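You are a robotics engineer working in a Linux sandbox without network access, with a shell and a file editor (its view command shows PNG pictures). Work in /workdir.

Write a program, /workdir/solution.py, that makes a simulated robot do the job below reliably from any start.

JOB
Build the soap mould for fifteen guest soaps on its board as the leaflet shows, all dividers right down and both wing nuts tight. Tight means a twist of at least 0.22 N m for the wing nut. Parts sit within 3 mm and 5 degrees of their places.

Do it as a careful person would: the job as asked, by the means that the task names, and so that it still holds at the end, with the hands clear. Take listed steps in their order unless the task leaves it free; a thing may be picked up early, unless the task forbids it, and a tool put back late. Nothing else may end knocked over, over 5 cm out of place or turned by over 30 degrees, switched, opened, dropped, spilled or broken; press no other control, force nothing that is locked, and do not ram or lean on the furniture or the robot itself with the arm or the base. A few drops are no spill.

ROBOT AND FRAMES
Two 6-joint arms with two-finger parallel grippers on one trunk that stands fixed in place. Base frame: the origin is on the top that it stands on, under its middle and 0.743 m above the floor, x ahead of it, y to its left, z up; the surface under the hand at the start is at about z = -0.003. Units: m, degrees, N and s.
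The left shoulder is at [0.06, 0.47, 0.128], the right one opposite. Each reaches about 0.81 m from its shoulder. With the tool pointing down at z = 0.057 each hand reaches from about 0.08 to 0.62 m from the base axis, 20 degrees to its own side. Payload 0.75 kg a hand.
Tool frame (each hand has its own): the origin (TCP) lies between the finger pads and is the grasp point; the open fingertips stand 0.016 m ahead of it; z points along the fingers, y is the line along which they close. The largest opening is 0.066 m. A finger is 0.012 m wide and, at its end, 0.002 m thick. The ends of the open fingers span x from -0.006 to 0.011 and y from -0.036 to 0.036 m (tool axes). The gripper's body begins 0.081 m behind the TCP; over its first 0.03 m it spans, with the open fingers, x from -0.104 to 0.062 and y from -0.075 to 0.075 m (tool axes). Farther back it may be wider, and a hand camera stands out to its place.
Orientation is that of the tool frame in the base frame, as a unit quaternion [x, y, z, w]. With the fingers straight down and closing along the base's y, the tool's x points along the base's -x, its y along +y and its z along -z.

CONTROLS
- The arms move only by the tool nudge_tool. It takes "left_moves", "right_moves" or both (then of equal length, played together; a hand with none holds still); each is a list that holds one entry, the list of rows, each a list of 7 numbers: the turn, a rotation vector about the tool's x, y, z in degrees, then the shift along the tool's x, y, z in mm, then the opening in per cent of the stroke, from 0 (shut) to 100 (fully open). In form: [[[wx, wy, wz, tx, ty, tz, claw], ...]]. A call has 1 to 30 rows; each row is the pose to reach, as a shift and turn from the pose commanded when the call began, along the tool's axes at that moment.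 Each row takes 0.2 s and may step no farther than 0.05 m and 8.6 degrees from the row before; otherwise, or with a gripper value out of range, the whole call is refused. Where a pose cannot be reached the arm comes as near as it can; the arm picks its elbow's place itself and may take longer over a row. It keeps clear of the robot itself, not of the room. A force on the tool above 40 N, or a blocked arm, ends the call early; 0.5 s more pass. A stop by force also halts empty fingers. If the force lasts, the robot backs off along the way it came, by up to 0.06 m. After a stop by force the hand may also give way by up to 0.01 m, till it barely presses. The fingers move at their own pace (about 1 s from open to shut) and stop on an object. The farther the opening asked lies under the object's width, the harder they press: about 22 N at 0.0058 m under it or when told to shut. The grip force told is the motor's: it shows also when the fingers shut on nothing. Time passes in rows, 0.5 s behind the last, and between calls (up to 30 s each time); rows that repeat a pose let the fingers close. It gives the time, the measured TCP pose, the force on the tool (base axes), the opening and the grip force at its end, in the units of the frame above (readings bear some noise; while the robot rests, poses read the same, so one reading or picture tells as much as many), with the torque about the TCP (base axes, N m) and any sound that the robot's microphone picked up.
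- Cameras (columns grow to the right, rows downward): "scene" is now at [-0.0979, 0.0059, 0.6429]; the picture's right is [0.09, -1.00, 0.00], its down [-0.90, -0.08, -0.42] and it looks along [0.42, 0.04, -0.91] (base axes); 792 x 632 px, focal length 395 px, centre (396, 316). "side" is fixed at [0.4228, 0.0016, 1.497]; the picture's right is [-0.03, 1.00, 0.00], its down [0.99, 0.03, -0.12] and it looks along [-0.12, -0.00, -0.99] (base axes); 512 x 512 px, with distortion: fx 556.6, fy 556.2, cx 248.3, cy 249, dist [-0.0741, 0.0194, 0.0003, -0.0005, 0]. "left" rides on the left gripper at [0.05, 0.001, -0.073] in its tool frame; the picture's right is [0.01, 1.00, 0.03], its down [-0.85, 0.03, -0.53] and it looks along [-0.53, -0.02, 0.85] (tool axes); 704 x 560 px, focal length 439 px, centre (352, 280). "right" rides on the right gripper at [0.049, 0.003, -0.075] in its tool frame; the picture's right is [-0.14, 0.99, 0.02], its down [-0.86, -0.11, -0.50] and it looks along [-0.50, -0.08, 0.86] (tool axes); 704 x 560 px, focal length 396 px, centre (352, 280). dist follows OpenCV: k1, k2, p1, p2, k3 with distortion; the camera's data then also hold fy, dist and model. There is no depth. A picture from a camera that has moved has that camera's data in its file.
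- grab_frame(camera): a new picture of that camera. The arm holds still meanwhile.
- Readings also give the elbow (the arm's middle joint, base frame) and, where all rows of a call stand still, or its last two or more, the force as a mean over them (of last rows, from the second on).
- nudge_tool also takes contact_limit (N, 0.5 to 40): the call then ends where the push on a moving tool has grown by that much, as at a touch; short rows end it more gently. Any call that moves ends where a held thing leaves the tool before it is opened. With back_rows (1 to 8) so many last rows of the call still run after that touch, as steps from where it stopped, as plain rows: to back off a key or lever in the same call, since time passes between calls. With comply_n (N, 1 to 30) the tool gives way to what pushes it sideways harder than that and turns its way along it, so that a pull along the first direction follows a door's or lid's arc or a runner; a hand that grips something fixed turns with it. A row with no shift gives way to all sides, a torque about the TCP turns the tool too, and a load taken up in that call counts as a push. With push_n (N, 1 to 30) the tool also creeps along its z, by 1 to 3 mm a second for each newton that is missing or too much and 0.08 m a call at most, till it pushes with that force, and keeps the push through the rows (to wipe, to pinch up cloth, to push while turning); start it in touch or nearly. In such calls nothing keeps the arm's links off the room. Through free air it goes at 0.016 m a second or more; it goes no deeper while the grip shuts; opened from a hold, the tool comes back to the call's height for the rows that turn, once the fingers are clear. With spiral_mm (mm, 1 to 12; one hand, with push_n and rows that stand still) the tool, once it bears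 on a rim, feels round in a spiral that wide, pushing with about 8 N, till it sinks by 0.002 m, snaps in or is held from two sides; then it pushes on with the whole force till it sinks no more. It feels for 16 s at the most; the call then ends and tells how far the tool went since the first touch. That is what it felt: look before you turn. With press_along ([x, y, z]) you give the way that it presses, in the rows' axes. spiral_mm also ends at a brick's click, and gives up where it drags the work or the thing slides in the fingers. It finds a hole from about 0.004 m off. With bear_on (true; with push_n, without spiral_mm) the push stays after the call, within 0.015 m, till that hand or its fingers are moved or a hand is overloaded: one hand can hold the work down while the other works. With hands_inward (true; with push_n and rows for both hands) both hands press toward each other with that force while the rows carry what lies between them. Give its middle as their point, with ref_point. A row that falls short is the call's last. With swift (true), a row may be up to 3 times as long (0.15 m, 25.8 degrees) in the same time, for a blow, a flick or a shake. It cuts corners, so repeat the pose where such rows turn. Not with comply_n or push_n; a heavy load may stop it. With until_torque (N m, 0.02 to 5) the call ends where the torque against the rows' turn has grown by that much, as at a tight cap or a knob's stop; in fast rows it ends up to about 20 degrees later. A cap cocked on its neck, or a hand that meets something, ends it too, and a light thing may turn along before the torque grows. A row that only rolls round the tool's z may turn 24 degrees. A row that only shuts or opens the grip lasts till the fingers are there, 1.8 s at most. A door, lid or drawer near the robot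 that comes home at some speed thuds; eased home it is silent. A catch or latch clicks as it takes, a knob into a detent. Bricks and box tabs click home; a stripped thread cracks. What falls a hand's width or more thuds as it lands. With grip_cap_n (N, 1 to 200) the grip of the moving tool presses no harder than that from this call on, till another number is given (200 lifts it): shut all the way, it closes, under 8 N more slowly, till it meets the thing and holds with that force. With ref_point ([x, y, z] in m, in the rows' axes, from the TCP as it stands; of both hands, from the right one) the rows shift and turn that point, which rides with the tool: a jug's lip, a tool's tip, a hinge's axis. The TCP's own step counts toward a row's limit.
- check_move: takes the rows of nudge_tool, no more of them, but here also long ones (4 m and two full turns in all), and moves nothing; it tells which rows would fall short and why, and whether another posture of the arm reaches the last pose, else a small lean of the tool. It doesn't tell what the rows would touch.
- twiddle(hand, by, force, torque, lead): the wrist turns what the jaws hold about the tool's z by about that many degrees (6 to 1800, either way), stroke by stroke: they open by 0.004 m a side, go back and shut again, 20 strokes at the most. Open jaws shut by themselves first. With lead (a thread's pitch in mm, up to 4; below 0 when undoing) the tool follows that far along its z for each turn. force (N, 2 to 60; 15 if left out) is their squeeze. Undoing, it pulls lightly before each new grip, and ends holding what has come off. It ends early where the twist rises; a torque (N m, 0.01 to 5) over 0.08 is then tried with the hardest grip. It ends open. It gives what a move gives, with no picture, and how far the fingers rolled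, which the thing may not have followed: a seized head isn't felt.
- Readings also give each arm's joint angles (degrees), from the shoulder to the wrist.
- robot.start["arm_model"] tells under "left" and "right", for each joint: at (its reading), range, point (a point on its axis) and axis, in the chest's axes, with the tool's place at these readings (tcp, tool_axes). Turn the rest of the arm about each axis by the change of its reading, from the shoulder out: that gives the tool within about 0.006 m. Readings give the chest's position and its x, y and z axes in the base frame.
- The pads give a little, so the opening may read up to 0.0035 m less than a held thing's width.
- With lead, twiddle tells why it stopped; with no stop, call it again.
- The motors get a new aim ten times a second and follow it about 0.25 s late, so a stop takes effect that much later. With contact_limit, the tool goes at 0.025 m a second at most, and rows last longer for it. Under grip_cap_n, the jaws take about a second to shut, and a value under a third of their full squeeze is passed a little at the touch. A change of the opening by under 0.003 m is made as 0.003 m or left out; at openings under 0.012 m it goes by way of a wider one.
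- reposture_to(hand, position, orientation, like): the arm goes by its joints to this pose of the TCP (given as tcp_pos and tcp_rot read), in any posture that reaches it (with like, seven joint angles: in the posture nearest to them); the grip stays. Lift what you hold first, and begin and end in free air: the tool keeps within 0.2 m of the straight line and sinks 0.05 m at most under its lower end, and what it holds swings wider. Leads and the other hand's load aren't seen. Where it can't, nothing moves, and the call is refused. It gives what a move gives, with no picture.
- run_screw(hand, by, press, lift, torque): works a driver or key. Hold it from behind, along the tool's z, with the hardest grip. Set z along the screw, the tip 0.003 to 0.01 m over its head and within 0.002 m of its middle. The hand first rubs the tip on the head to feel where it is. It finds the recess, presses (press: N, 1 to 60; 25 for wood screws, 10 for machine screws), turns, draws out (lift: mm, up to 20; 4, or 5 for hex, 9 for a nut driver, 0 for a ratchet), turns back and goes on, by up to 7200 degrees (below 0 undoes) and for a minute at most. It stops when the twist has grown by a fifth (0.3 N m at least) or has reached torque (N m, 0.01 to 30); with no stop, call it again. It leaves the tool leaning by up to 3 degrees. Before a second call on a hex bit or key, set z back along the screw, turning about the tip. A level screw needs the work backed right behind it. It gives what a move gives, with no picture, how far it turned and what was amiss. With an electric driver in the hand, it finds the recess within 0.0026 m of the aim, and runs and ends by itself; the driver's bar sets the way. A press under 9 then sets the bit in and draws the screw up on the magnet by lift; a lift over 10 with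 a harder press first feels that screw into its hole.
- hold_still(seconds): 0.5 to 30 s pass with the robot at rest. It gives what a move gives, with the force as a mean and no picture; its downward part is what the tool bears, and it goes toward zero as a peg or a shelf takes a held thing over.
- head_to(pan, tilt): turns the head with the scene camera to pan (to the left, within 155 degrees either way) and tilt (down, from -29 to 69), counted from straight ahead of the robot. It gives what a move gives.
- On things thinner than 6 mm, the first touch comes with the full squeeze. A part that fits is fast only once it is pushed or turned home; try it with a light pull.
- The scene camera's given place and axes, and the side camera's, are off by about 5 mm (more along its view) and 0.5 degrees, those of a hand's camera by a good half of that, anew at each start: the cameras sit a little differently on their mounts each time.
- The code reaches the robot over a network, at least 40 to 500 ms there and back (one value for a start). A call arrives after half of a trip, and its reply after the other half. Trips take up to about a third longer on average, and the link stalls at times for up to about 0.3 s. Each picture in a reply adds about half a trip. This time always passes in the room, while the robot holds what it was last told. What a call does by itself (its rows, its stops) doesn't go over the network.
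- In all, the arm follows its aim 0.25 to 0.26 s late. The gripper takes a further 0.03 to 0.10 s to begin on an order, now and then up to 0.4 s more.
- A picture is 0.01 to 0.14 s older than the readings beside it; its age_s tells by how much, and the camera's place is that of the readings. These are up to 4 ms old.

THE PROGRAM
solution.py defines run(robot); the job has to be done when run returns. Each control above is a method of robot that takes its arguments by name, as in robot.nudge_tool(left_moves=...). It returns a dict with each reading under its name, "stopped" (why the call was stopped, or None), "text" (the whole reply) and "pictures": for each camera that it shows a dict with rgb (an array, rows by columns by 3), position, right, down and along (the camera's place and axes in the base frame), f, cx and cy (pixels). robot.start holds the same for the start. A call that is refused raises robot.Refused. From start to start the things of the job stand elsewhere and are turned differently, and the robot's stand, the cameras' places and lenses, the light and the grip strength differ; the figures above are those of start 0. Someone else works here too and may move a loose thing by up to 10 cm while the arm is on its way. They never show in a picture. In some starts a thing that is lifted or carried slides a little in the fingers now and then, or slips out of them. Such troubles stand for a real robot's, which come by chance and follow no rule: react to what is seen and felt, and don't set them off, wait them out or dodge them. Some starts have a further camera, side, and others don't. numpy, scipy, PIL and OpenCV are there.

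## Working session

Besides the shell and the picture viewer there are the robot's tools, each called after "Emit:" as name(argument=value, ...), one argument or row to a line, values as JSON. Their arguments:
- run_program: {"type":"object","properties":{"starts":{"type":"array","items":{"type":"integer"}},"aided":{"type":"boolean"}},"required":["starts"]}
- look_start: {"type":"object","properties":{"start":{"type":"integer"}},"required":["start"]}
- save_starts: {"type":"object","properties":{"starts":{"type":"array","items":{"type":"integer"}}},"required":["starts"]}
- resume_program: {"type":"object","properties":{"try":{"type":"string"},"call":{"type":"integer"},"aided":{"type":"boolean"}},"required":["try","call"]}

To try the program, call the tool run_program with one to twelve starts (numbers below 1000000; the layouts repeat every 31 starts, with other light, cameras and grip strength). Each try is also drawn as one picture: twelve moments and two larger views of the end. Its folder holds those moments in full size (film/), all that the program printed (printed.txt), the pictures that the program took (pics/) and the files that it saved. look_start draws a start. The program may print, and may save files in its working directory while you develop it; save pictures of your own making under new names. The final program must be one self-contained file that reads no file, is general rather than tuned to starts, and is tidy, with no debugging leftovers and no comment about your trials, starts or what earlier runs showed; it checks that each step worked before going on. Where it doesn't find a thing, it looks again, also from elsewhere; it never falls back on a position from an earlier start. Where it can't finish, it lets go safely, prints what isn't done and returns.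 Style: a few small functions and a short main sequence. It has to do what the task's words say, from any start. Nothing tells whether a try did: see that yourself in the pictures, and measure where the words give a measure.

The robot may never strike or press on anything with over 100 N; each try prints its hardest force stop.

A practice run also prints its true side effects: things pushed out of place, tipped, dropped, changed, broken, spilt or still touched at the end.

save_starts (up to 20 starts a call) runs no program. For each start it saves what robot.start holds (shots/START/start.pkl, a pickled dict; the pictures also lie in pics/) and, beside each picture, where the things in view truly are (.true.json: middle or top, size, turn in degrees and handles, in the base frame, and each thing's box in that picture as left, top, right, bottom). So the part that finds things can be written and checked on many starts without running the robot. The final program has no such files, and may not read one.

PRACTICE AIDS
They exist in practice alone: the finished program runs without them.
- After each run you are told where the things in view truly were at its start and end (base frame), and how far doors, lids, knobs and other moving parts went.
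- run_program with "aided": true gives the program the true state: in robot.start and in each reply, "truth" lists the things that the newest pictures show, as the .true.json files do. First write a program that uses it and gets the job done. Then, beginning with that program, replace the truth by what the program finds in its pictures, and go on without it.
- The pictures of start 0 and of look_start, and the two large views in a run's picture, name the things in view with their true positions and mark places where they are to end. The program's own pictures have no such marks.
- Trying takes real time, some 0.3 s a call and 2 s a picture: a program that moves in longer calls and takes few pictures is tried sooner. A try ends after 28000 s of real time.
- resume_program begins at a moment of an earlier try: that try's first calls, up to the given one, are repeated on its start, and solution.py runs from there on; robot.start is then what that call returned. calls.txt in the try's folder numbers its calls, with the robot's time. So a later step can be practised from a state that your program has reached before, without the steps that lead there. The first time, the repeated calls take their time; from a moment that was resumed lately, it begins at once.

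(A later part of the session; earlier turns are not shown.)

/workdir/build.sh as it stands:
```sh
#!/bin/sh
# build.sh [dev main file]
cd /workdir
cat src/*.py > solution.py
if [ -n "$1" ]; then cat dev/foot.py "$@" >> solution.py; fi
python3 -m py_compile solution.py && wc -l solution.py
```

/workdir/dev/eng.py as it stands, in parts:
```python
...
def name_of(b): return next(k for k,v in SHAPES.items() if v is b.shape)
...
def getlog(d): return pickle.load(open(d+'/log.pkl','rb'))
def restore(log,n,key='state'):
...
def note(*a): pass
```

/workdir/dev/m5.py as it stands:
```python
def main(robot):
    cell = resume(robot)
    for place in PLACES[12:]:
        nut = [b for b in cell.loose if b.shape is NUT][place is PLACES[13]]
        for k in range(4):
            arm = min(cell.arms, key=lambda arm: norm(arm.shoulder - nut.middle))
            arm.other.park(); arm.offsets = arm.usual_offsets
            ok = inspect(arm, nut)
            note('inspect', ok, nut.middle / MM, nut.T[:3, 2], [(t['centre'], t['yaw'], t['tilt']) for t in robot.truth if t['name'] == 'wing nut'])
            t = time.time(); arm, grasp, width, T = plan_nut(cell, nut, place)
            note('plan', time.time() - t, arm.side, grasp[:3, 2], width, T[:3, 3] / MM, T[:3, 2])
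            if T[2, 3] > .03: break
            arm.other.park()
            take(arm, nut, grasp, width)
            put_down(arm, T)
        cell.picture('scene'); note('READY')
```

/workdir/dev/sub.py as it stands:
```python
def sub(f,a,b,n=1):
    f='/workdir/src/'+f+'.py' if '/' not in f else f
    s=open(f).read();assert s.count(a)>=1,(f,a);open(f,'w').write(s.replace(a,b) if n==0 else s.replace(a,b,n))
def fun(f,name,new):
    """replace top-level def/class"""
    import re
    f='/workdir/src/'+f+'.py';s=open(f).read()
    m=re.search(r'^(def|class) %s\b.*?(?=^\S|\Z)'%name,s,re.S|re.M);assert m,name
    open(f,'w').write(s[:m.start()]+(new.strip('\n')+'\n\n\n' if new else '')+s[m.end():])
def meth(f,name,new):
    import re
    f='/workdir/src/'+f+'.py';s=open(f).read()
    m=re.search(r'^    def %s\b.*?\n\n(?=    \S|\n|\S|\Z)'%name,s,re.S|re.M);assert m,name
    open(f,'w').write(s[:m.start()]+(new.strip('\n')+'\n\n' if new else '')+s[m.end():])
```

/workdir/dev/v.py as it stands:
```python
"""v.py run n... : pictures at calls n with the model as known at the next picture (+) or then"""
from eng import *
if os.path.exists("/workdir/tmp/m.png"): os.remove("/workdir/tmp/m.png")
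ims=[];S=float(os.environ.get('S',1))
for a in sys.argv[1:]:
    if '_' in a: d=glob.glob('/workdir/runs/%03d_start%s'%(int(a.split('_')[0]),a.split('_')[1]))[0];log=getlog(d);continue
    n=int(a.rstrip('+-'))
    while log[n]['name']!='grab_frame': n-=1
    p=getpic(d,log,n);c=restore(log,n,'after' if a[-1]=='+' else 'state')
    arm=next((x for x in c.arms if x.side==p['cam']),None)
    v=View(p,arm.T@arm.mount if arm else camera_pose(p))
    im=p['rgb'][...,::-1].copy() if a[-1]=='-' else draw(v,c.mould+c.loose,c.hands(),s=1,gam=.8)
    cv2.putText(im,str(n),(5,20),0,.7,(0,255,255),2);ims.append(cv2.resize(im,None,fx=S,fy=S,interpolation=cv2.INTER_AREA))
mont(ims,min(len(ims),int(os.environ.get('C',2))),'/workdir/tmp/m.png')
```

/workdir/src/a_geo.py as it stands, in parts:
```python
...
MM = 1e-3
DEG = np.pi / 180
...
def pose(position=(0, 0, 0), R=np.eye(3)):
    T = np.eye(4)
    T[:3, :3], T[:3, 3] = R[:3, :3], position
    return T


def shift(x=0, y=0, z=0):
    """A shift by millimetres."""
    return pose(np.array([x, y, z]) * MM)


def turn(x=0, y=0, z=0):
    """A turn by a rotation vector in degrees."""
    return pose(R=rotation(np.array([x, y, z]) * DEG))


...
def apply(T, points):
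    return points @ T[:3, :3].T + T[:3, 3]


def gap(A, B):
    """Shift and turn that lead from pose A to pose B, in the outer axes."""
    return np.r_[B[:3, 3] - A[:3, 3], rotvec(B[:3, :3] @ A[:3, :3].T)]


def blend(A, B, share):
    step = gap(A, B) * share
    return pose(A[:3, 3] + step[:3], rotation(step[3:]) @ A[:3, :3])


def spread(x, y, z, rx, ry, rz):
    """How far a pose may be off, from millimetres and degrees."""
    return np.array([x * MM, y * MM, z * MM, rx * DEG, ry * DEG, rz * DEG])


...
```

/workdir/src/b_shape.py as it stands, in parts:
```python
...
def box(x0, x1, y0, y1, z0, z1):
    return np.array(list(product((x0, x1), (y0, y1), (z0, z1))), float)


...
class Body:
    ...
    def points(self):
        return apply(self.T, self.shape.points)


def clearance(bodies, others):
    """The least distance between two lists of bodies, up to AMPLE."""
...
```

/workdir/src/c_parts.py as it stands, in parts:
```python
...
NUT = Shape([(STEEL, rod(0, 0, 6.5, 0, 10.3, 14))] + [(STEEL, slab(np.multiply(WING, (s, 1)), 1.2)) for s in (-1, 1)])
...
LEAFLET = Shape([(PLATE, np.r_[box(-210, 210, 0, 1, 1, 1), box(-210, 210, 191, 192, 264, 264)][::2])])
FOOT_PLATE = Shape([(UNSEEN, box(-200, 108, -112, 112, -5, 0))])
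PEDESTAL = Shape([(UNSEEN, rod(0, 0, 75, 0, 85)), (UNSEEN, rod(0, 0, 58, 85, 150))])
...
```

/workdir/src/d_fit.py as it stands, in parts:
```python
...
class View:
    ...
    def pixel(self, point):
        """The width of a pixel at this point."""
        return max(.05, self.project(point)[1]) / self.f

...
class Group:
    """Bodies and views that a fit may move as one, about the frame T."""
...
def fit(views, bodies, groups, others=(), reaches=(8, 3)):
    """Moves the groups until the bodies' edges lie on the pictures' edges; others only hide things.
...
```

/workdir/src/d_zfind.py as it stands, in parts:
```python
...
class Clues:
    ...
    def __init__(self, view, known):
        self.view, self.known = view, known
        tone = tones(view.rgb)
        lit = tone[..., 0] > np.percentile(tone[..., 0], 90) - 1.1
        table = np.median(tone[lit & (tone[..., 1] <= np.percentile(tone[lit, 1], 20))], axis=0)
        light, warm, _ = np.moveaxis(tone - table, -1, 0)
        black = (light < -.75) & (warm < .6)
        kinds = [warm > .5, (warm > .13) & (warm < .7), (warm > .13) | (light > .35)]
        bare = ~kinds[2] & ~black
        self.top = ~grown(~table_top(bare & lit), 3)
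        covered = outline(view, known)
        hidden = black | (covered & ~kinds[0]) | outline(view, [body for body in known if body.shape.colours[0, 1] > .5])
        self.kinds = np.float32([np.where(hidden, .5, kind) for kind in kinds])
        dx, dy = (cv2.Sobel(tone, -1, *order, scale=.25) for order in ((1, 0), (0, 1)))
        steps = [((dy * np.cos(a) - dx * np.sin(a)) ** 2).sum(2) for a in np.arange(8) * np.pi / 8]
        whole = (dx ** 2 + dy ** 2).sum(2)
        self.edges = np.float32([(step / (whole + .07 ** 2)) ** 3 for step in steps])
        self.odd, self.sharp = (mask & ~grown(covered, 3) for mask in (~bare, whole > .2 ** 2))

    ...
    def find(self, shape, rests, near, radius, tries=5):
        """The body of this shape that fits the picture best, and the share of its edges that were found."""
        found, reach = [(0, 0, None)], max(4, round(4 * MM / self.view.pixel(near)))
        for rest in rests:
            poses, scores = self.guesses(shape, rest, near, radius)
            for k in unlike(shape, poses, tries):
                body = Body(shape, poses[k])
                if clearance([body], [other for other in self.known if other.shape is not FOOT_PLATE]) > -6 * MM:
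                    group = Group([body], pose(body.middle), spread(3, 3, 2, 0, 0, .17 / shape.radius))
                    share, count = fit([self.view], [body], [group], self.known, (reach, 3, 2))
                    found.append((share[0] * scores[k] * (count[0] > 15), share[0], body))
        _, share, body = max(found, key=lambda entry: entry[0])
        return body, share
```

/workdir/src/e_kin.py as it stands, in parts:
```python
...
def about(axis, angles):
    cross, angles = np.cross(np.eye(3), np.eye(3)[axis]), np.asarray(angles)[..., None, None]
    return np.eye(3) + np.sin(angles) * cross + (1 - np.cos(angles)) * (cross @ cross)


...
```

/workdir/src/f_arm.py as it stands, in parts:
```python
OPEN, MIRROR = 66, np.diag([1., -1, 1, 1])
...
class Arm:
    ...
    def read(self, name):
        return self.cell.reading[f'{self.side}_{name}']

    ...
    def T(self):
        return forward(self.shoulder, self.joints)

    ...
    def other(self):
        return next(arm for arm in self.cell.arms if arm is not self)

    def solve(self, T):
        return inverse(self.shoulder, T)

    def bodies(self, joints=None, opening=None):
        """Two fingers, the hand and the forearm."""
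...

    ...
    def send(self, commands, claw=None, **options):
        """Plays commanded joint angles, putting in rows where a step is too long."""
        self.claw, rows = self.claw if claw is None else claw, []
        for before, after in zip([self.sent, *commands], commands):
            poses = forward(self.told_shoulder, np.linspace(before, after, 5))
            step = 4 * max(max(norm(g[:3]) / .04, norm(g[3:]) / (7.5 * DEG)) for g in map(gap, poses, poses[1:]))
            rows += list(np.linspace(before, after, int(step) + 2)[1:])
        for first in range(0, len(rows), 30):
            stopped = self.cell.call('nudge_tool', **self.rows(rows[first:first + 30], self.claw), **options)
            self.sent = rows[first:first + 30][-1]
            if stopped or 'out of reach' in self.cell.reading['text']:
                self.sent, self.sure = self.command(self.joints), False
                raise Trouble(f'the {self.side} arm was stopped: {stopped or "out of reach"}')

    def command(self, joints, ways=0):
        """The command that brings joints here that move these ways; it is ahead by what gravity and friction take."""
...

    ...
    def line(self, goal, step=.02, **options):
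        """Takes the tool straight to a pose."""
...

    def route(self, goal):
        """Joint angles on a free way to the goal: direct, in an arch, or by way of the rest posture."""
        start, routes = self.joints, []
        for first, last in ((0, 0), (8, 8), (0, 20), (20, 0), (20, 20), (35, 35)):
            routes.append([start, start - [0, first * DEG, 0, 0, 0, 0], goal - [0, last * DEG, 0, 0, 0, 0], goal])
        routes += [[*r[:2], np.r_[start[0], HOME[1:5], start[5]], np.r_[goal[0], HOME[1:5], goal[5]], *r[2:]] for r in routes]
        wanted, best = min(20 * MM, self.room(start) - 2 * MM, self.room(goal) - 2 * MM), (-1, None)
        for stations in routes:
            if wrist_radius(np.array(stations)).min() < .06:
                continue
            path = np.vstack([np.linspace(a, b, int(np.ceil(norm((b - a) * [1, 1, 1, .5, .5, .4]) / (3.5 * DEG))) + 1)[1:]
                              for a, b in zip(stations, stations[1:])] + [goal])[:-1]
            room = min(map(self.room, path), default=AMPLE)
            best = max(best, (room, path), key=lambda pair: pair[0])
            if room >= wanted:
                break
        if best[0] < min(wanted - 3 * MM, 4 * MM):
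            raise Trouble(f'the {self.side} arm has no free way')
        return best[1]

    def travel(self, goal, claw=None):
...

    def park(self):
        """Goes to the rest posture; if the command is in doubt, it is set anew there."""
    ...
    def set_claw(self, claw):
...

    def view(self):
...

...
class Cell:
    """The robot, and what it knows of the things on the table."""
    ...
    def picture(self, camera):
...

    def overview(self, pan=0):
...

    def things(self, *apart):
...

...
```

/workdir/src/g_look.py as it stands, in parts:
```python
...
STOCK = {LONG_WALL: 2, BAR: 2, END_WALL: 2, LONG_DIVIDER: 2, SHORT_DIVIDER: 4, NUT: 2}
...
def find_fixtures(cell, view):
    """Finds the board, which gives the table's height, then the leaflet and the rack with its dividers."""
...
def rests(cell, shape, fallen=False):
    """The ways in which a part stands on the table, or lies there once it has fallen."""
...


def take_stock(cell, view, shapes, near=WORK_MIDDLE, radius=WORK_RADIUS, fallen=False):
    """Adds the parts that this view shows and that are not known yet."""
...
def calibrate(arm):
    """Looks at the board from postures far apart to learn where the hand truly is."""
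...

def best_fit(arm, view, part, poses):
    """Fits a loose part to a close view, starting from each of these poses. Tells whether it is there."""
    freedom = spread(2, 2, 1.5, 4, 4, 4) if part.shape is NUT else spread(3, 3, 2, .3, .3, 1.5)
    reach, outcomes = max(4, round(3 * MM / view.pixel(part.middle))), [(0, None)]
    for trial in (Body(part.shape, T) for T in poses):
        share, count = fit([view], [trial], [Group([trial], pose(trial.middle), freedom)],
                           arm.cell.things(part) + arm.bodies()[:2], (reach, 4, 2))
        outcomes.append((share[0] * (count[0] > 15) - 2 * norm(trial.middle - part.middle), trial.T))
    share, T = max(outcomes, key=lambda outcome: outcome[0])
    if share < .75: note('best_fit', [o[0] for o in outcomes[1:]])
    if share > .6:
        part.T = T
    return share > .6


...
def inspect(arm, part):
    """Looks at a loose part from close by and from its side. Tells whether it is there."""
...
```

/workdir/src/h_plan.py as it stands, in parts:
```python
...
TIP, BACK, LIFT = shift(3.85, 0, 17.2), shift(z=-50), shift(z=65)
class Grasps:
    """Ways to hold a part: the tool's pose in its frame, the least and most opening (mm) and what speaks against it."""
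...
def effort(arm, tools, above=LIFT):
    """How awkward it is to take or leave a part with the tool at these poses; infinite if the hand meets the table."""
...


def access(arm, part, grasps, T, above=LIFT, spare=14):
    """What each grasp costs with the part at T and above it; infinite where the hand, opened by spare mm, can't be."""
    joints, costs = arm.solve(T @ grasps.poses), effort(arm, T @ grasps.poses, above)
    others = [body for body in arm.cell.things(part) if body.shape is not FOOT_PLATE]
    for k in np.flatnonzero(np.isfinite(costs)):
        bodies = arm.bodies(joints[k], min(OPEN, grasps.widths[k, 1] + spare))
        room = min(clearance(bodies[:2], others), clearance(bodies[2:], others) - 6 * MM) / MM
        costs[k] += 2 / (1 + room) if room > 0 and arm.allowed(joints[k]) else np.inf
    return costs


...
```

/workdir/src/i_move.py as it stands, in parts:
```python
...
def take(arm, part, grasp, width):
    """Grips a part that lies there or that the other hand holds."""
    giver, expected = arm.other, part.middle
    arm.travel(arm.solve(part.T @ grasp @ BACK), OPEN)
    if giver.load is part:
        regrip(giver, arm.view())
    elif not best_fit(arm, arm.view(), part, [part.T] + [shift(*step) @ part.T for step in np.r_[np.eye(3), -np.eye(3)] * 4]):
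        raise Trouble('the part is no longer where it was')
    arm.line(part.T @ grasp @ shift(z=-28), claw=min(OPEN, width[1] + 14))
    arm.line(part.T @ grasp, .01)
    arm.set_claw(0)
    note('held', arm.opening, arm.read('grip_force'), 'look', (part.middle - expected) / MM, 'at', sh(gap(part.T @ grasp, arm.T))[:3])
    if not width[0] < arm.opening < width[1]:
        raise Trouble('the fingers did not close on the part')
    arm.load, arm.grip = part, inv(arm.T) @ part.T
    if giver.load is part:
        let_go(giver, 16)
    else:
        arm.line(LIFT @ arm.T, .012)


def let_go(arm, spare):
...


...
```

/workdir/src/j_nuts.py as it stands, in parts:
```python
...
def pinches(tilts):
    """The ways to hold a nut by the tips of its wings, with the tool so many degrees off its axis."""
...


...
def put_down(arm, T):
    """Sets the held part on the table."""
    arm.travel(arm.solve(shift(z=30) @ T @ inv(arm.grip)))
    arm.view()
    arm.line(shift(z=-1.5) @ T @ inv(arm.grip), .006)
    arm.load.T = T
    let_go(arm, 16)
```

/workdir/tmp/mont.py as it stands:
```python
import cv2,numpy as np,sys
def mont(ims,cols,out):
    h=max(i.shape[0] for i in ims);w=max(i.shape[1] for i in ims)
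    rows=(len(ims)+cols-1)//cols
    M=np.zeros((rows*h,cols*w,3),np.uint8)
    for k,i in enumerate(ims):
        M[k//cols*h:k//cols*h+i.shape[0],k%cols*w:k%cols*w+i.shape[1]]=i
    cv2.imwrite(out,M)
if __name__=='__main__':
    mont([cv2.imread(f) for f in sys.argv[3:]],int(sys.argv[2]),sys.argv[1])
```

View /workdir/tmp/m.png

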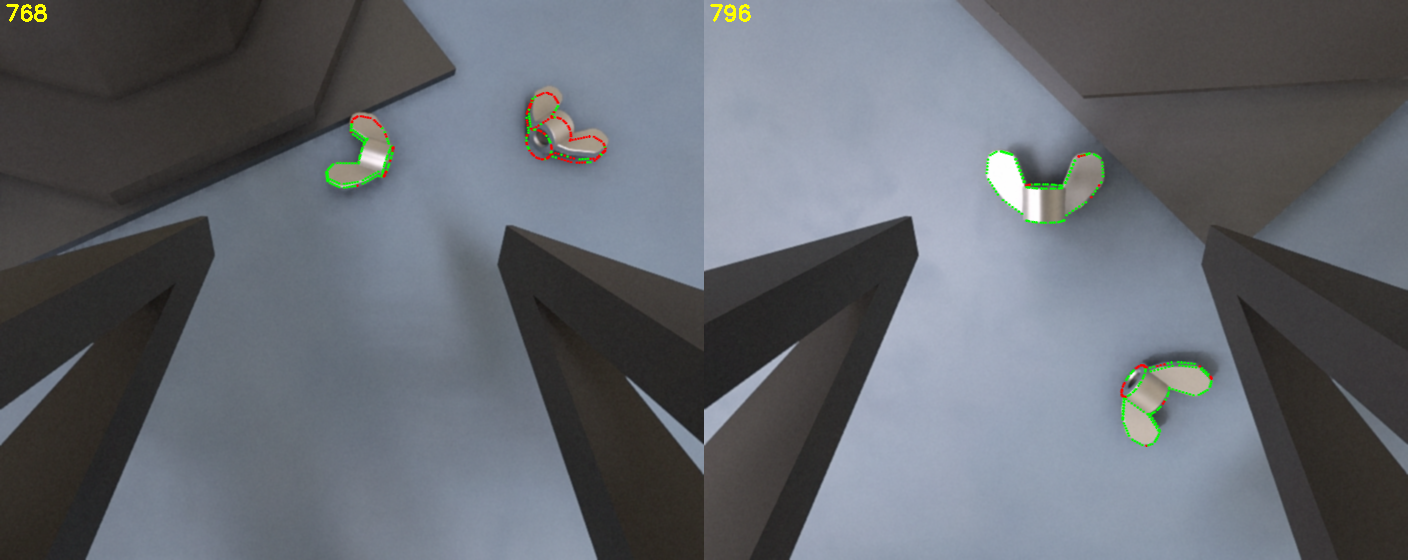

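```bash
cd /workdir/dev && python3 - <<'E'
from sub import *
sub('c_parts',"box(-200, 108, -112, 112, -5, 0))])","box(-200, 108, -112, 112, 0, 7))])")
sub('d_zfind',"[other for other in self.known if other.shape is not FOOT_PLATE]","self.known")
sub('h_plan',"""    others = [body for body in arm.cell.things(part) if body.shape is not FOOT_PLATE]
""","""    others = arm.cell.things(part)
""")
sub('f_arm',"""    def route(self""","""    def creep(self, goal):
        \"\"\"Takes the tool to a pose, the last of the way in small steps, and no farther than to a firm touch.\"\"\"
        start = self.T
        way = max(norm(gap(start, goal)[:3]) / MM, 6)
        self.line(blend(start, goal, 1 - 6 / way), .01)
        free = self.read('force')[2]
        for left in (4, 2, 0):
            self.line(blend(start, goal, 1 - left / way))
            if self.read('force')[2] > free + 12:
                break

    def route(self""")
sub('i_move',"arm.line(part.T @ grasp, .01)","arm.creep(part.T @ grasp)")
sub('j_nuts',"arm.line(shift(z=-1.5) @ T @ inv(arm.grip), .006)","arm.creep(shift(z=-2) @ T @ inv(arm.grip))")
sub('h_plan',"""    joints, costs = arm.solve(T @ grasps.poses), effort(arm, T @ grasps.poses, above)
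""","""    sunk = arm.cell.table - apply(T, part.shape.points)[:, 2].min()
    tools = pose((0, 0, sunk * (sunk > -3.5 * MM))) @ T @ grasps.poses
    joints, costs = arm.solve(tools), effort(arm, tools, above)
""")
E
cd .. && ./build.sh dev/state.py dev/m5.py
```

```text
1390 solution.py
```

Emit:
resume_program(
  try="015_start0",
  call=763,
  aided=true,
)

```text
start 0: the program ran to its end; ended at 1942 s after 31 calls; force stops 1, the hardest at 64 N; side effects: none; picture: runs/018_start0/film.png
truly, at the start (base frame, m): long wall middle [0.265, 0.217, 0.019], turned -2.0 degrees; end wall middle [0.42, 0.001, 0.019], turned 78.0 degrees; long wall middle [0.339, 0.278, 0.019], turned 10.0 degrees; end wall middle [0.413, -0.164, 0.019], turned 31.0 degrees; long divider middle [0.316, -0.226, 0.027], turned 1.0 degrees; long divider middle [0.316, -0.262, 0.027], turned 1.0 degrees; short divider middle [0.317, -0.298, 0.027], turned 1.0 degrees; short divider middle [0.318, -0.334, 0.027], turned 1.0 degrees; short divider middle [0.318, -0.37, 0.027], turned 1.0 degrees; short divider middle [0.319, -0.406, 0.027], turned 1.0 degrees; clamp bar middle [0.364, 0.357, 0.007], turned 95.0 degrees; clamp bar middle [0.308, 0.469, 0.007], turned 76.0 degrees; wing nut middle [0.111, 0.342, 0.003], turned -139.0 degrees; wing nut middle [0.186, 0.316, 0.003], turned 96.0 degrees; leaflet middle [0.618, 0.03, 0.129], turned -85.0 degrees; cornflower jar middle [0.603, -0.378, 0.053], turned -115.0 degrees
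truly, at the end (base frame, m): long wall middle [0.353, 0.0, 0.035], turned -89.0 degrees; end wall middle [0.285, 0.111, 0.035], turned 1.0 degrees; long wall middle [0.22, -0.003, 0.035], turned 91.0 degrees; end wall middle [0.289, -0.113, 0.035], turned -179.0 degrees; long divider middle [0.307, 0.0, 0.039], turned 91.0 degrees; long divider middle [0.268, -0.001, 0.039], turned -89.0 degrees; short divider middle [0.286, 0.064, 0.039], turned 1.0 degrees; short divider middle [0.287, 0.021, 0.039], turned 1.0 degrees; short divider middle [0.288, -0.022, 0.039], turned 1.0 degrees; short divider middle [0.289, -0.065, 0.039], turned 1.0 degrees; clamp bar middle [0.289, -0.128, 0.059], turned 91.0 degrees; clamp bar middle [0.308, 0.469, 0.007], turned 76.0 degrees; wing nut middle [0.249, 0.243, 0.003], turned 156.0 degrees; wing nut middle [0.186, 0.316, 0.003], turned 96.0 degrees; cornflower jar middle [0.603, -0.378, 0.053], turned -115.0 degrees; leaflet middle [0.618, 0.03, 0.129], turned -85.0 degrees
<run_path>.Trouble: the left arm was stopped: stopped in row 5 (left hand): the force on the tool passed its limit at 64 N (the readings are from after the stop); the commanded pose is now the measured one
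```

```bash
cd /workdir && cut -c1-250 runs/018_start0/notes.txt
```

```text
768: inspect True [108.9 347.0 4.1] [-.65 .76 -.00] [[[.11 .34 .00] -139.0 90] [[.19 .32 .00] 96.0 90]]
771: plan 2.0 left [-.18 -.97 .18] [7 38] [240.0 240.0 7.4] [.50 .87 .00]
777: held 28.4 21.4 look [-2.6 -3.7 .61] at [3.4 -2.2 4.2]
789: inspect True [245.4 244.6 6.9] [.38 .93 .03] [[[.25 .24 .00] 156.0 90] [[.19 .32 .00] 96.0 90]]
789: plan .51 left [.00 -.71 -.71] [32 38] [120.0 80.0 1.0] [.00 .00 1.0]
794: STOPPED stopped in row 5 (left hand): the force on the tool passed its limit at 64 N (the readings are from after the stop); the commanded pose is now the measured one
794: ^^^^^^^^^^^^^^^^^^^^^
  File "solution.py", line 665, in drive
    self.send(commands[1:] + commands[-1:] * 2, claw)
    ~~~~~~~~~^^^^^^^^^^^^^^^^^^^^^^^^^^^^^^^^^^^^^^^^
  File "solution.py", line 648, in send
    raise Trouble(f'the {self.side} arm was stopped: {stopped or "out of reach"}')
<run_path>.Trouble: the left arm was stopped: stopped in row 5 (left hand): the force on the tool passed its limit at 64 N (the readings are from after the stop); the commanded pose is now the measured one

794: wall 54 cpu 6 clock 1942.0
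```

```bash
cd /workdir/dev && cat > tr.py <<'E'
"""tr.py run side n0 n1: tip trace"""
from eng import *
a=sys.argv[1];d=glob.glob('/workdir/runs/%03d_start%s'%(int(a.split('_')[0]),a.split('_')[1]))[0];log=getlog(d)
n0,n1=int(sys.argv[3]),int(sys.argv[4])
for n in range(n0,min(n1+1,len(log))):
    if log[n]['name'] in('grab_frame','check_move'): print(n,log[n]['name'],log[n]['kw'].get('camera',''));continue
    m=max(k for k in range(n) if 'after' in log[k] or 'state' in log[k])
    c=restore(log,m,'after' if 'after' in log[m] else 'state');arm=c.arms[sys.argv[2]=='r'];c.reading=log[n]['r']
    print(n,log[n]['name'][:5],'tip',((arm.T@TIP)[:3,3]/MM).round(1),'F',arm.read('force'),'M',arm.read('moment')[2],'op',round(arm.opening,1),'lag',((log[n]['drive']['path'][-1]-arm.told_joints)/DEG).round(1) if 'drive' in log[n] and log[n]['drive']['side']==arm.side else '')
print('table',c.table,'q',(arm.joints/DEG).round())
E
python3 tr.py 18_0 l 772 794; S=.75 C=3 python3 v.py 18_0 773+ 780 791+
```

```text
772 nudge tip [108.4 338.1  46.2] F [1.4, -10.5, 0.9] M -0.02 op 65.9 lag [ 0.3 -0.1 -0.1 -0.1  0.3  0.3]
773 grab_frame left
774 nudge tip [106.6 340.2  26.1] F [-0.7, -2.0, 7.2] M -0.04 op 51.8 lag [-0.2 -0.1  0.1  0.  -0.  -0.2]
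775 nudge tip [105.3 344.6   4.2] F [-1.3, -1.2, 8.1] M 0.05 op 51.8 lag [ 0.3 -0.3  0.1 -0.2  0.   0.2]
776 nudge tip [105.4 344.4   3.7] F [-2.0, -1.4, 21.0] M -0.04 op 51.1 lag [ 0.1  0.   0.2 -0.1 -0.3  0.4]
777 nudge tip [108.5 343.6   3. ] F [8.0, -3.2, 14.7] M -0.01 op 28.4 lag 
778 nudge tip [108.7 343.8  67.4] F [-0.2, -0.5, -9.7] M 0.0 op 28.4 lag [-0.2 -0.1 -0.1  0.   0.1 -0.3]
779 nudge tip [247.8 247.8  37. ] F [-4.0, 9.4, 1.7] M 0.1 op 28.4 lag [-0.1  0.   0.2 -0.3 -0.4  0. ]
780 grab_frame left
781 nudge tip [246.1 247.7  10. ] F [0.9, -1.5, 5.9] M 0.12 op 28.4 lag [ 0.2  0.1 -0.2 -0.5  0.   0.3]
782 nudge tip [246.3 246.3   7.8] F [-5.8, 8.5, 2.3] M 0.04 op 28.4 lag [ 0.2 -0.1  0.  -0.3  0.1  0.3]
783 nudge tip [246.2 246.6   5.9] F [0.5, -2.1, 6.4] M 0.1 op 28.4 lag [-0.   0.   0.   0.1  0.  -0.3]
784 nudge tip [246.  246.6   4. ] F [0.7, -1.8, 6.9] M 0.09 op 28.4 lag [ 0.   0.   0.   0.2 -0.  -0.2]
785 nudge tip [246.  246.7   3.7] F [0.4, 0.3, 4.8] M -0.04 op 44.3 lag 
786 nudge tip [233.6 243.4  52.7] F [1.2, 1.0, -9.4] M -0.1 op 44.3 lag [ 0.2  0.   0.1 -0.2 -0.1  0.6]
787 nudge tip [218.4 248.3  75.2] F [4.7, -9.0, -3.6] M -0.18 op 65.9 lag 
788 nudge tip [212.9 248.4  83.9] F [4.5, -10.7, -0.7] M -0.07 op 65.9 lag [ 0.1  0.1 -0.  -0.1 -0.2 -0.2]
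789 grab_frame left
790 nudge tip [216.9 274.1  61.3] F [1.6, -1.1, 6.4] M -0.24 op 65.9 lag 
791 nudge tip [253.  278.4  39.1] F [0.9, -2.2, 5.1] M -0.05 op 65.9 lag [ 0.1  0.2  0.1  0.2  0.2 -0.1]
792 grab_frame left
793 nudge tip [249.2 264.5  22.7] F [3.2, 1.1, 5.3] M -0.18 op 51.8 lag [-0.3 -0.1  0.2 -0.3 -0.3 -0.2]
794 nudge tip [248.  254.9  13.8] F [3.8, 6.9, 6.8] M -0.49 op 52.6 lag 
table 0.0010147038921855603 q [-14.   4. 149. -73.  51. 167.]
```

View /workdir/tmp/m.png

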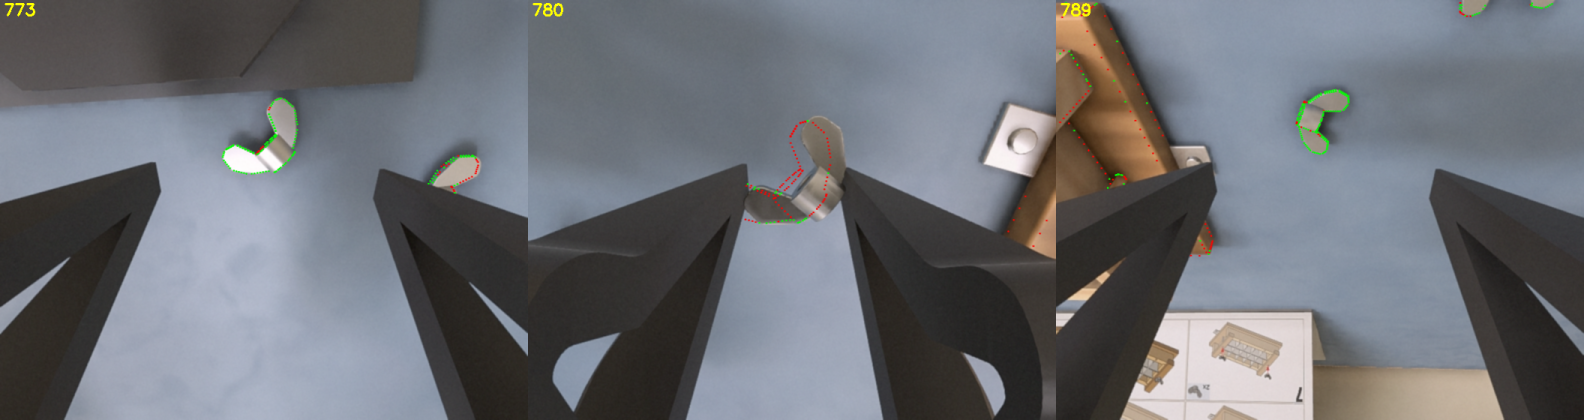

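```bash
cd /workdir/dev && cat > t.py <<'E'
from eng import *
log=getlog('/workdir/runs/018_start0');c=restore(log,792,'after');a=c.arms[0]
nut=[b for b in c.loose if b.shape is NUT][0];print(nut.middle/MM,nut.T[:3,:3])
c.reading=log[793]['r'];T=a.T;print(T)
for r in log[794]['kw']['left_moves'][0]: print(np.round(r,1))
print(log[794]['r']['text'][:900])
c.reading=log[794]['r']
for b in a.bodies(): print(name_of(b),b.points[:,2].min()/MM,[(name_of(o),round(clearance([b],[o])/MM)) for o in c.things() if clearance([b],[o])<.029])
E
python3 t.py; ls ../runs/018_start0/film; S=.75 C=3 python3 v.py 18_0 792+; python3 -c "
import cv2,glob,numpy as np
a=cv2.imread('/workdir/tmp/m.png');b=cv2.imread(sorted(glob.glob('/workdir/runs/018_start0/film/*'))[-1]);print(b.shape)
b=cv2.resize(b,None,fx=a.shape[0]/b.shape[0],fy=a.shape[0]/b.shape[0]);cv2.imwrite('/workdir/tmp/m.png',np.hstack([a,b]))"
```

```text
[244.95 243.55   8.17] [[-0.89 -0.25  0.38]
 [ 0.36  0.13  0.92]
 [-0.28  0.96 -0.02]]
[[ 0.45  0.89 -0.1   0.25]
 [ 0.56 -0.36 -0.74  0.28]
 [-0.7   0.28 -0.66  0.04]
 [ 0.    0.    0.    1.  ]]
[ 0.1  0.   0.1  0.9 -0.4  6.9 78.8]
[ 0.1  0.2 -0.   1.1 -1.2 14.5 78.8]
[-0.4  0.2  0.6  0.8  5.2 13.8 78.8]
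[-0.4  0.3  0.5  1.   4.5 21.5 78.8]
[-0.4  0.3  0.5  1.   4.5 21.5 78.8]
[-0.4  0.3  0.5  1.   4.5 21.5 78.8]
clock: 1942.0
left_tcp_pos: [0.2661, 0.2684, 0.0259]
left_tcp_rot: [0.763, 0.49, -0.243, 0.345]
left_force: [3.8, 6.9, 6.8]
left_moment: [0.37, 0.41, -0.49]
left_opening: 0.0526
left_grip_force: 1.3
left_joint angles: [12.9, 4.5, 0.0, 148.7, 77.5, 50.4, -167.0]
left_elbow: [0.141, 0.4512, 0.4222]
right_tcp_pos: [0.301, -0.4613, 0.3107]
right_tcp_rot: [-0.035, 0.998, 0.045, -0.006]
right_force: [-2.6, 0.6, -2.9]
right_moment: [-0.03, -0.22, -0.01]
right_opening: 0.031
right_grip_force: 0.2
right_joint angles: [-2.1, -19.7, 0.0, 94.4, 5.4, 106.3, -4.7]
right_elbow: [0.0149, -0.468, 0.4309]
left joints allow a turn about the tool's z of: [0.0, -340.0]
chest position: [0.0, 0.0001, 0.1279]
chest axes: [[1.0, -0.0001, 0.0001], [0.0001, 1.0, 0.0001], [-0.0001, -0.0001, 1.0]]
head pan, tilt: [0.1, 64.1]
stops so far: 1, the hardest at 64 N
stopped in row 5 (left hand): the force on the tool pas
FINGER 17.778600264891228 [('NUT', 8)]
FINGER 2.5902276075136856 [('NUT', 8), ('NUT', 21)]
HAND 34.680290888768894 []
LINK 143.69569047315494 []
00_1868s.png
01_1868s.png
02_1868s.png
03_1868s.png
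04_1868s.png
05_1868s.png
06_1868s.png
07_1868s.png
08_1868s.png
09_1942s.png
10_1942s.png
11_1942s.png
(400, 640, 3)
```

View /workdir/tmp/m.png

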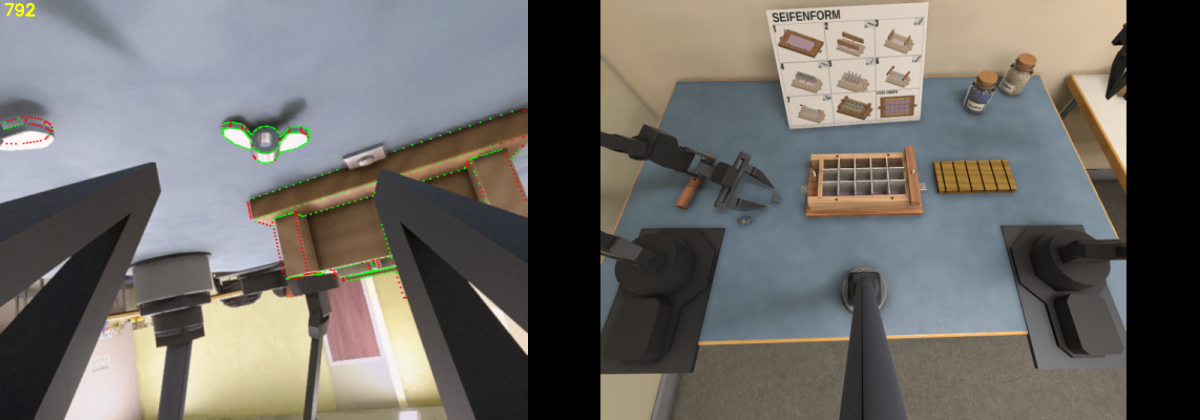

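```bash
cd /workdir/dev && python3 - <<'E'
from sub import *
fun('g_look','best_fit','''
def levelled(cell, T):
    """A nut's pose without its lean: a lying one may rest on a wing, but the fingers have to close level."""
    rest = max(rests(cell, NUT), key=lambda rest: rest[2, :3] @ T[2, :3])
    R, pads = T[:3, :3] @ rest[:3, :3].T, shift(z=12)
    return pose((T @ pads)[:3, 3], about(2, np.arctan2(R[1, 0] - R[0, 1], R[0, 0] + R[1, 1])) @ rest[:3, :3]) @ inv(pads)


def best_fit(arm, view, part, poses):
    """Fits a loose part to a close view, starting from each of these poses. Tells whether it is there."""
    freedom, reach, outcomes = spread(3, 3, 2, .3, .3, 1.5), max(4, round(3 * MM / view.pixel(part.middle))), [(0, None)]
    if part.shape is NUT:
        freedom, poses = spread(2, 2, 1.5, 3, 3, 4), [T @ turn(z=roll) for T in poses for roll in (0, -16, 16)]
    for trial in (Body(part.shape, T) for T in poses):
        share, count = fit([view], [trial], [Group([trial], pose(trial.middle), freedom)],
                           arm.cell.things(part) + arm.bodies()[:2], (reach, 4, 2))
        outcomes.append((share[0] * (count[0] > 15) - 2 * norm(trial.middle - part.middle), trial.T))
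    share, T = max(outcomes, key=lambda outcome: outcome[0])
    if share < .75: note('best_fit', [o[0] for o in outcomes[1:]])
    if share > .6:
        part.T = levelled(arm.cell, T) if part.shape is NUT else T
    return share > .6
''')
sub('f_arm',"1 - 6 / way), .01)","1 - 6 / way), .004)")
E
cd .. && ./build.sh dev/state.py dev/m5.py
```

```text
1398 solution.py
```

Emit:
resume_program(
  try="015_start0",
  call=763,
  aided=true,
)

```text
start 0: the program ran to its end; ended at 1955 s after 37 calls; force stops 0; side effects: none; picture: runs/019_start0/film.png
truly, at the start (base frame, m): long wall middle [0.265, 0.217, 0.019], turned -2.0 degrees; end wall middle [0.42, 0.001, 0.019], turned 78.0 degrees; long wall middle [0.339, 0.278, 0.019], turned 10.0 degrees; end wall middle [0.413, -0.164, 0.019], turned 31.0 degrees; long divider middle [0.316, -0.226, 0.027], turned 1.0 degrees; long divider middle [0.316, -0.262, 0.027], turned 1.0 degrees; short divider middle [0.317, -0.298, 0.027], turned 1.0 degrees; short divider middle [0.318, -0.334, 0.027], turned 1.0 degrees; short divider middle [0.318, -0.37, 0.027], turned 1.0 degrees; short divider middle [0.319, -0.406, 0.027], turned 1.0 degrees; clamp bar middle [0.364, 0.357, 0.007], turned 95.0 degrees; clamp bar middle [0.308, 0.469, 0.007], turned 76.0 degrees; wing nut middle [0.111, 0.342, 0.003], turned -139.0 degrees; wing nut middle [0.186, 0.316, 0.003], turned 96.0 degrees; leaflet middle [0.618, 0.03, 0.129], turned -85.0 degrees; cornflower jar middle [0.603, -0.378, 0.053], turned -115.0 degrees
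truly, at the end (base frame, m): long wall middle [0.353, 0.0, 0.035], turned -89.0 degrees; end wall middle [0.285, 0.111, 0.035], turned 1.0 degrees; long wall middle [0.22, -0.003, 0.035], turned 91.0 degrees; end wall middle [0.289, -0.113, 0.035], turned -179.0 degrees; long divider middle [0.307, 0.0, 0.039], turned 91.0 degrees; long divider middle [0.268, -0.001, 0.039], turned -89.0 degrees; short divider middle [0.286, 0.064, 0.039], turned 1.0 degrees; short divider middle [0.287, 0.021, 0.039], turned 1.0 degrees; short divider middle [0.288, -0.022, 0.039], turned 1.0 degrees; short divider middle [0.289, -0.065, 0.039], turned 1.0 degrees; clamp bar middle [0.289, -0.128, 0.059], turned 91.0 degrees; clamp bar middle [0.308, 0.469, 0.007], turned 76.0 degrees; wing nut middle [0.246, 0.25, 0.003], turned 170.0 degrees; wing nut middle [0.186, 0.316, 0.003], turned 96.0 degrees; cornflower jar middle [0.603, -0.378, 0.053], turned -115.0 degrees; leaflet middle [0.618, 0.03, 0.129], turned -85.0 degrees
<run_path>.Trouble: the left arm was stopped: stopped in row 4 (left hand): the held thing left the tool; the commanded pose is now the measured one
```

```bash
cd /workdir && cut -c1-250 runs/019_start0/notes.txt
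```

```text
768: inspect True [108.9 347.0 4.0] [-.65 .76 .00] [[[.11 .34 .00] -139.0 90] [[.19 .32 .00] 96.0 90]]
770: plan 1.8 left [-.18 -.97 .18] [7 38] [240.0 240.0 7.4] [.50 .87 .00]
778: held 29.2 21.9 look [-2.2 -2.9 3.7] at [.18 -.37 .34]
790: inspect True [246.1 245.9 7.8] [.50 .86 .00] [[[.25 .24 .00] 149.0 90] [[.19 .32 .00] 96.0 90]]
790: plan .51 left [.00 -.71 -.71] [32 38] [120.0 80.0 1.0] [.00 .00 1.0]
799: held 33.5 22.2 look [1.9 .14 1.4] at [1.4 -.24 1.3]
800: STOPPED stopped in row 4 (left hand): the held thing left the tool; the commanded pose is now the measured one
800: 1360, in drive
    _drive(self, path, *a, **k)
    ~~~~~~^^^^^^^^^^^^^^^^^^^^^
  File "solution.py", line 665, in drive
    self.send(commands[1:] + commands[-1:] * 2, claw)
    ~~~~~~~~~^^^^^^^^^^^^^^^^^^^^^^^^^^^^^^^^^^^^^^^^
  File "solution.py", line 648, in send
    raise Trouble(f'the {self.side} arm was stopped: {stopped or "out of reach"}')
<run_path>.Trouble: the left arm was stopped: stopped in row 4 (left hand): the held thing left the tool; the commanded pose is now the measured one

800: wall 63 cpu 8 clock 1955.3
```

```bash
cd /workdir/dev && python3 tr.py 19_0 l 793 800;  S=.75 C=3 python3 v.py 19_0 790+ 793+
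```

```text
793 grab_frame left
794 nudge tip [258.  264.3  23.3] F [0.9, 1.5, 4.8] M -0.07 op 51.8 lag [-0.2 -0.2 -0.1 -0.2  0.1 -0.1]
795 nudge tip [250.9 249.8   8.2] F [3.4, 0.9, 4.9] M -0.2 op 51.8 lag [-0.1 -0.3  0.2  0.  -0.1 -0.3]
796 nudge tip [250.2 248.7   7.7] F [9.5, -1.5, -3.9] M -0.25 op 51.8 lag [-0.2 -0.1  0.1  0.1 -0.1 -0.1]
797 nudge tip [249.  247.7   6.3] F [1.9, 1.0, 5.1] M -0.2 op 51.8 lag [-0.2 -0.1  0.   0.1 -0.1  0. ]
798 nudge tip [249.4 247.4   6.1] F [5.1, 5.6, 10.9] M -0.17 op 51.1 lag [-0.5  0.1  0.1 -0.2 -0.3 -0. ]
799 nudge tip [249.5 245.6   6.2] F [3.8, 1.4, 8.6] M -0.03 op 33.5 lag 
800 nudge tip [250.5 246.2  31.9] F [-1.9, 0.4, -0.9] M 0.07 op 0.0 lag 
table 0.0010147038921855603 q [-18.   8. 134. -51.  63. 137.]
```

View /workdir/tmp/m.png

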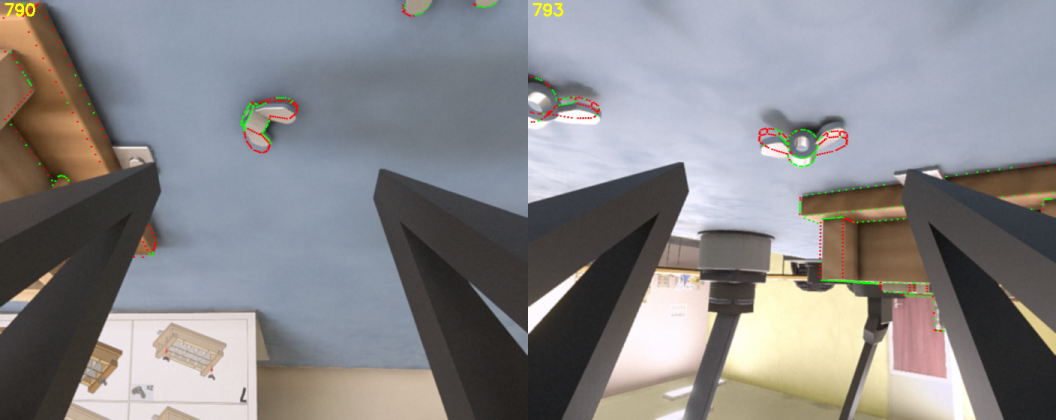

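```bash
cd /workdir/dev && python3 - <<'E'
from sub import *
sub('f_arm',"""                self.sent, self.sure = self.command(self.joints), False
""","""                self.load = None if 'left the tool' in str(stopped) else self.load
                self.sent, self.sure = self.command(self.joints), False
""")
E
cat > m6.py <<'E'
_lev = levelled
def levelled(cell, T):
    levelled.roll = np.arcsin(T[2, 0]) / DEG
    return _lev(cell, T)
def main(robot):
    cell = Cell(robot); rng = np.random.default_rng(int(abs(robot.start['left_tcp_pos'][0]) * 1e4))
    for arm in cell.arms: arm.park()
    view = cell.overview()
    find_fixtures(cell, view); take_stock(cell, view, STOCK)
    arm = cell.arms[0]; calibrate(arm); arm.park()
    cell.picture('scene'); note('READY')
    nuts = sorted([b for b in cell.loose if b.shape is NUT], key=lambda b: -norm(b.middle - arm.shoulder))
    for k in range(14):
        nut = nuts[0]
        try:
            if not inspect(arm, nut): note('lost'); nuts.pop(0); continue
            opts = []
            for lean in rng.permutation([15, 30, 45]):
                G = Grasps(pinches([s * (90 + t * lean) for s in (-1, 1) for t in (-1, 1)]))
                c = access(arm, nut, G, nut.T) + 3 * G.costs
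                if c.min() < np.inf: break
            else: note('no access'); nuts.pop(0); continue
            dz = rng.choice([-2, 0, 2]); grasp = shift(z=dz) @ G.poses[c.argmin()]
            arm.travel(arm.solve(nut.T @ grasp @ BACK), OPEN)
            best_fit(arm, arm.view(), nut, [nut.T] + [shift(*step) @ nut.T for step in np.r_[np.eye(3), -np.eye(3)] * 4])
            arm.line(nut.T @ grasp @ shift(z=-28), claw=52)
            arm.creep(shift(z=-1.5) @ nut.T @ grasp); F = arm.read('force')[2]
            arm.set_claw(0); op = arm.opening; T = arm.T
            tip = (inv(nut.T) @ arm.T @ TIP)[:3, 3] / MM
            arm.view(); n = robot.n
            try: arm.line(shift(z=40) @ arm.T, .012); ok = 'ok'
            except Trouble: ok = 'LOST'
            note(ok, n, 'lean', round(-np.arcsin(grasp[2, 2]) / DEG), 'dz', dz, 'roll', round(levelled.roll), 'tip', tip[1:], 'F', round(F), 'op', op, arm.opening)
            if ok == 'ok':
                arm.view(); arm.creep(shift(z=1) @ T); let_go(arm, 16)
            else: arm.line(arm.T @ BACK); arm.park()
        except Trouble as e:
            note(e); arm.set_claw(OPEN); arm.line(arm.T @ BACK); arm.park()
E
cd .. && ./build.sh dev/m6.py
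```

```text
1420 solution.py
```

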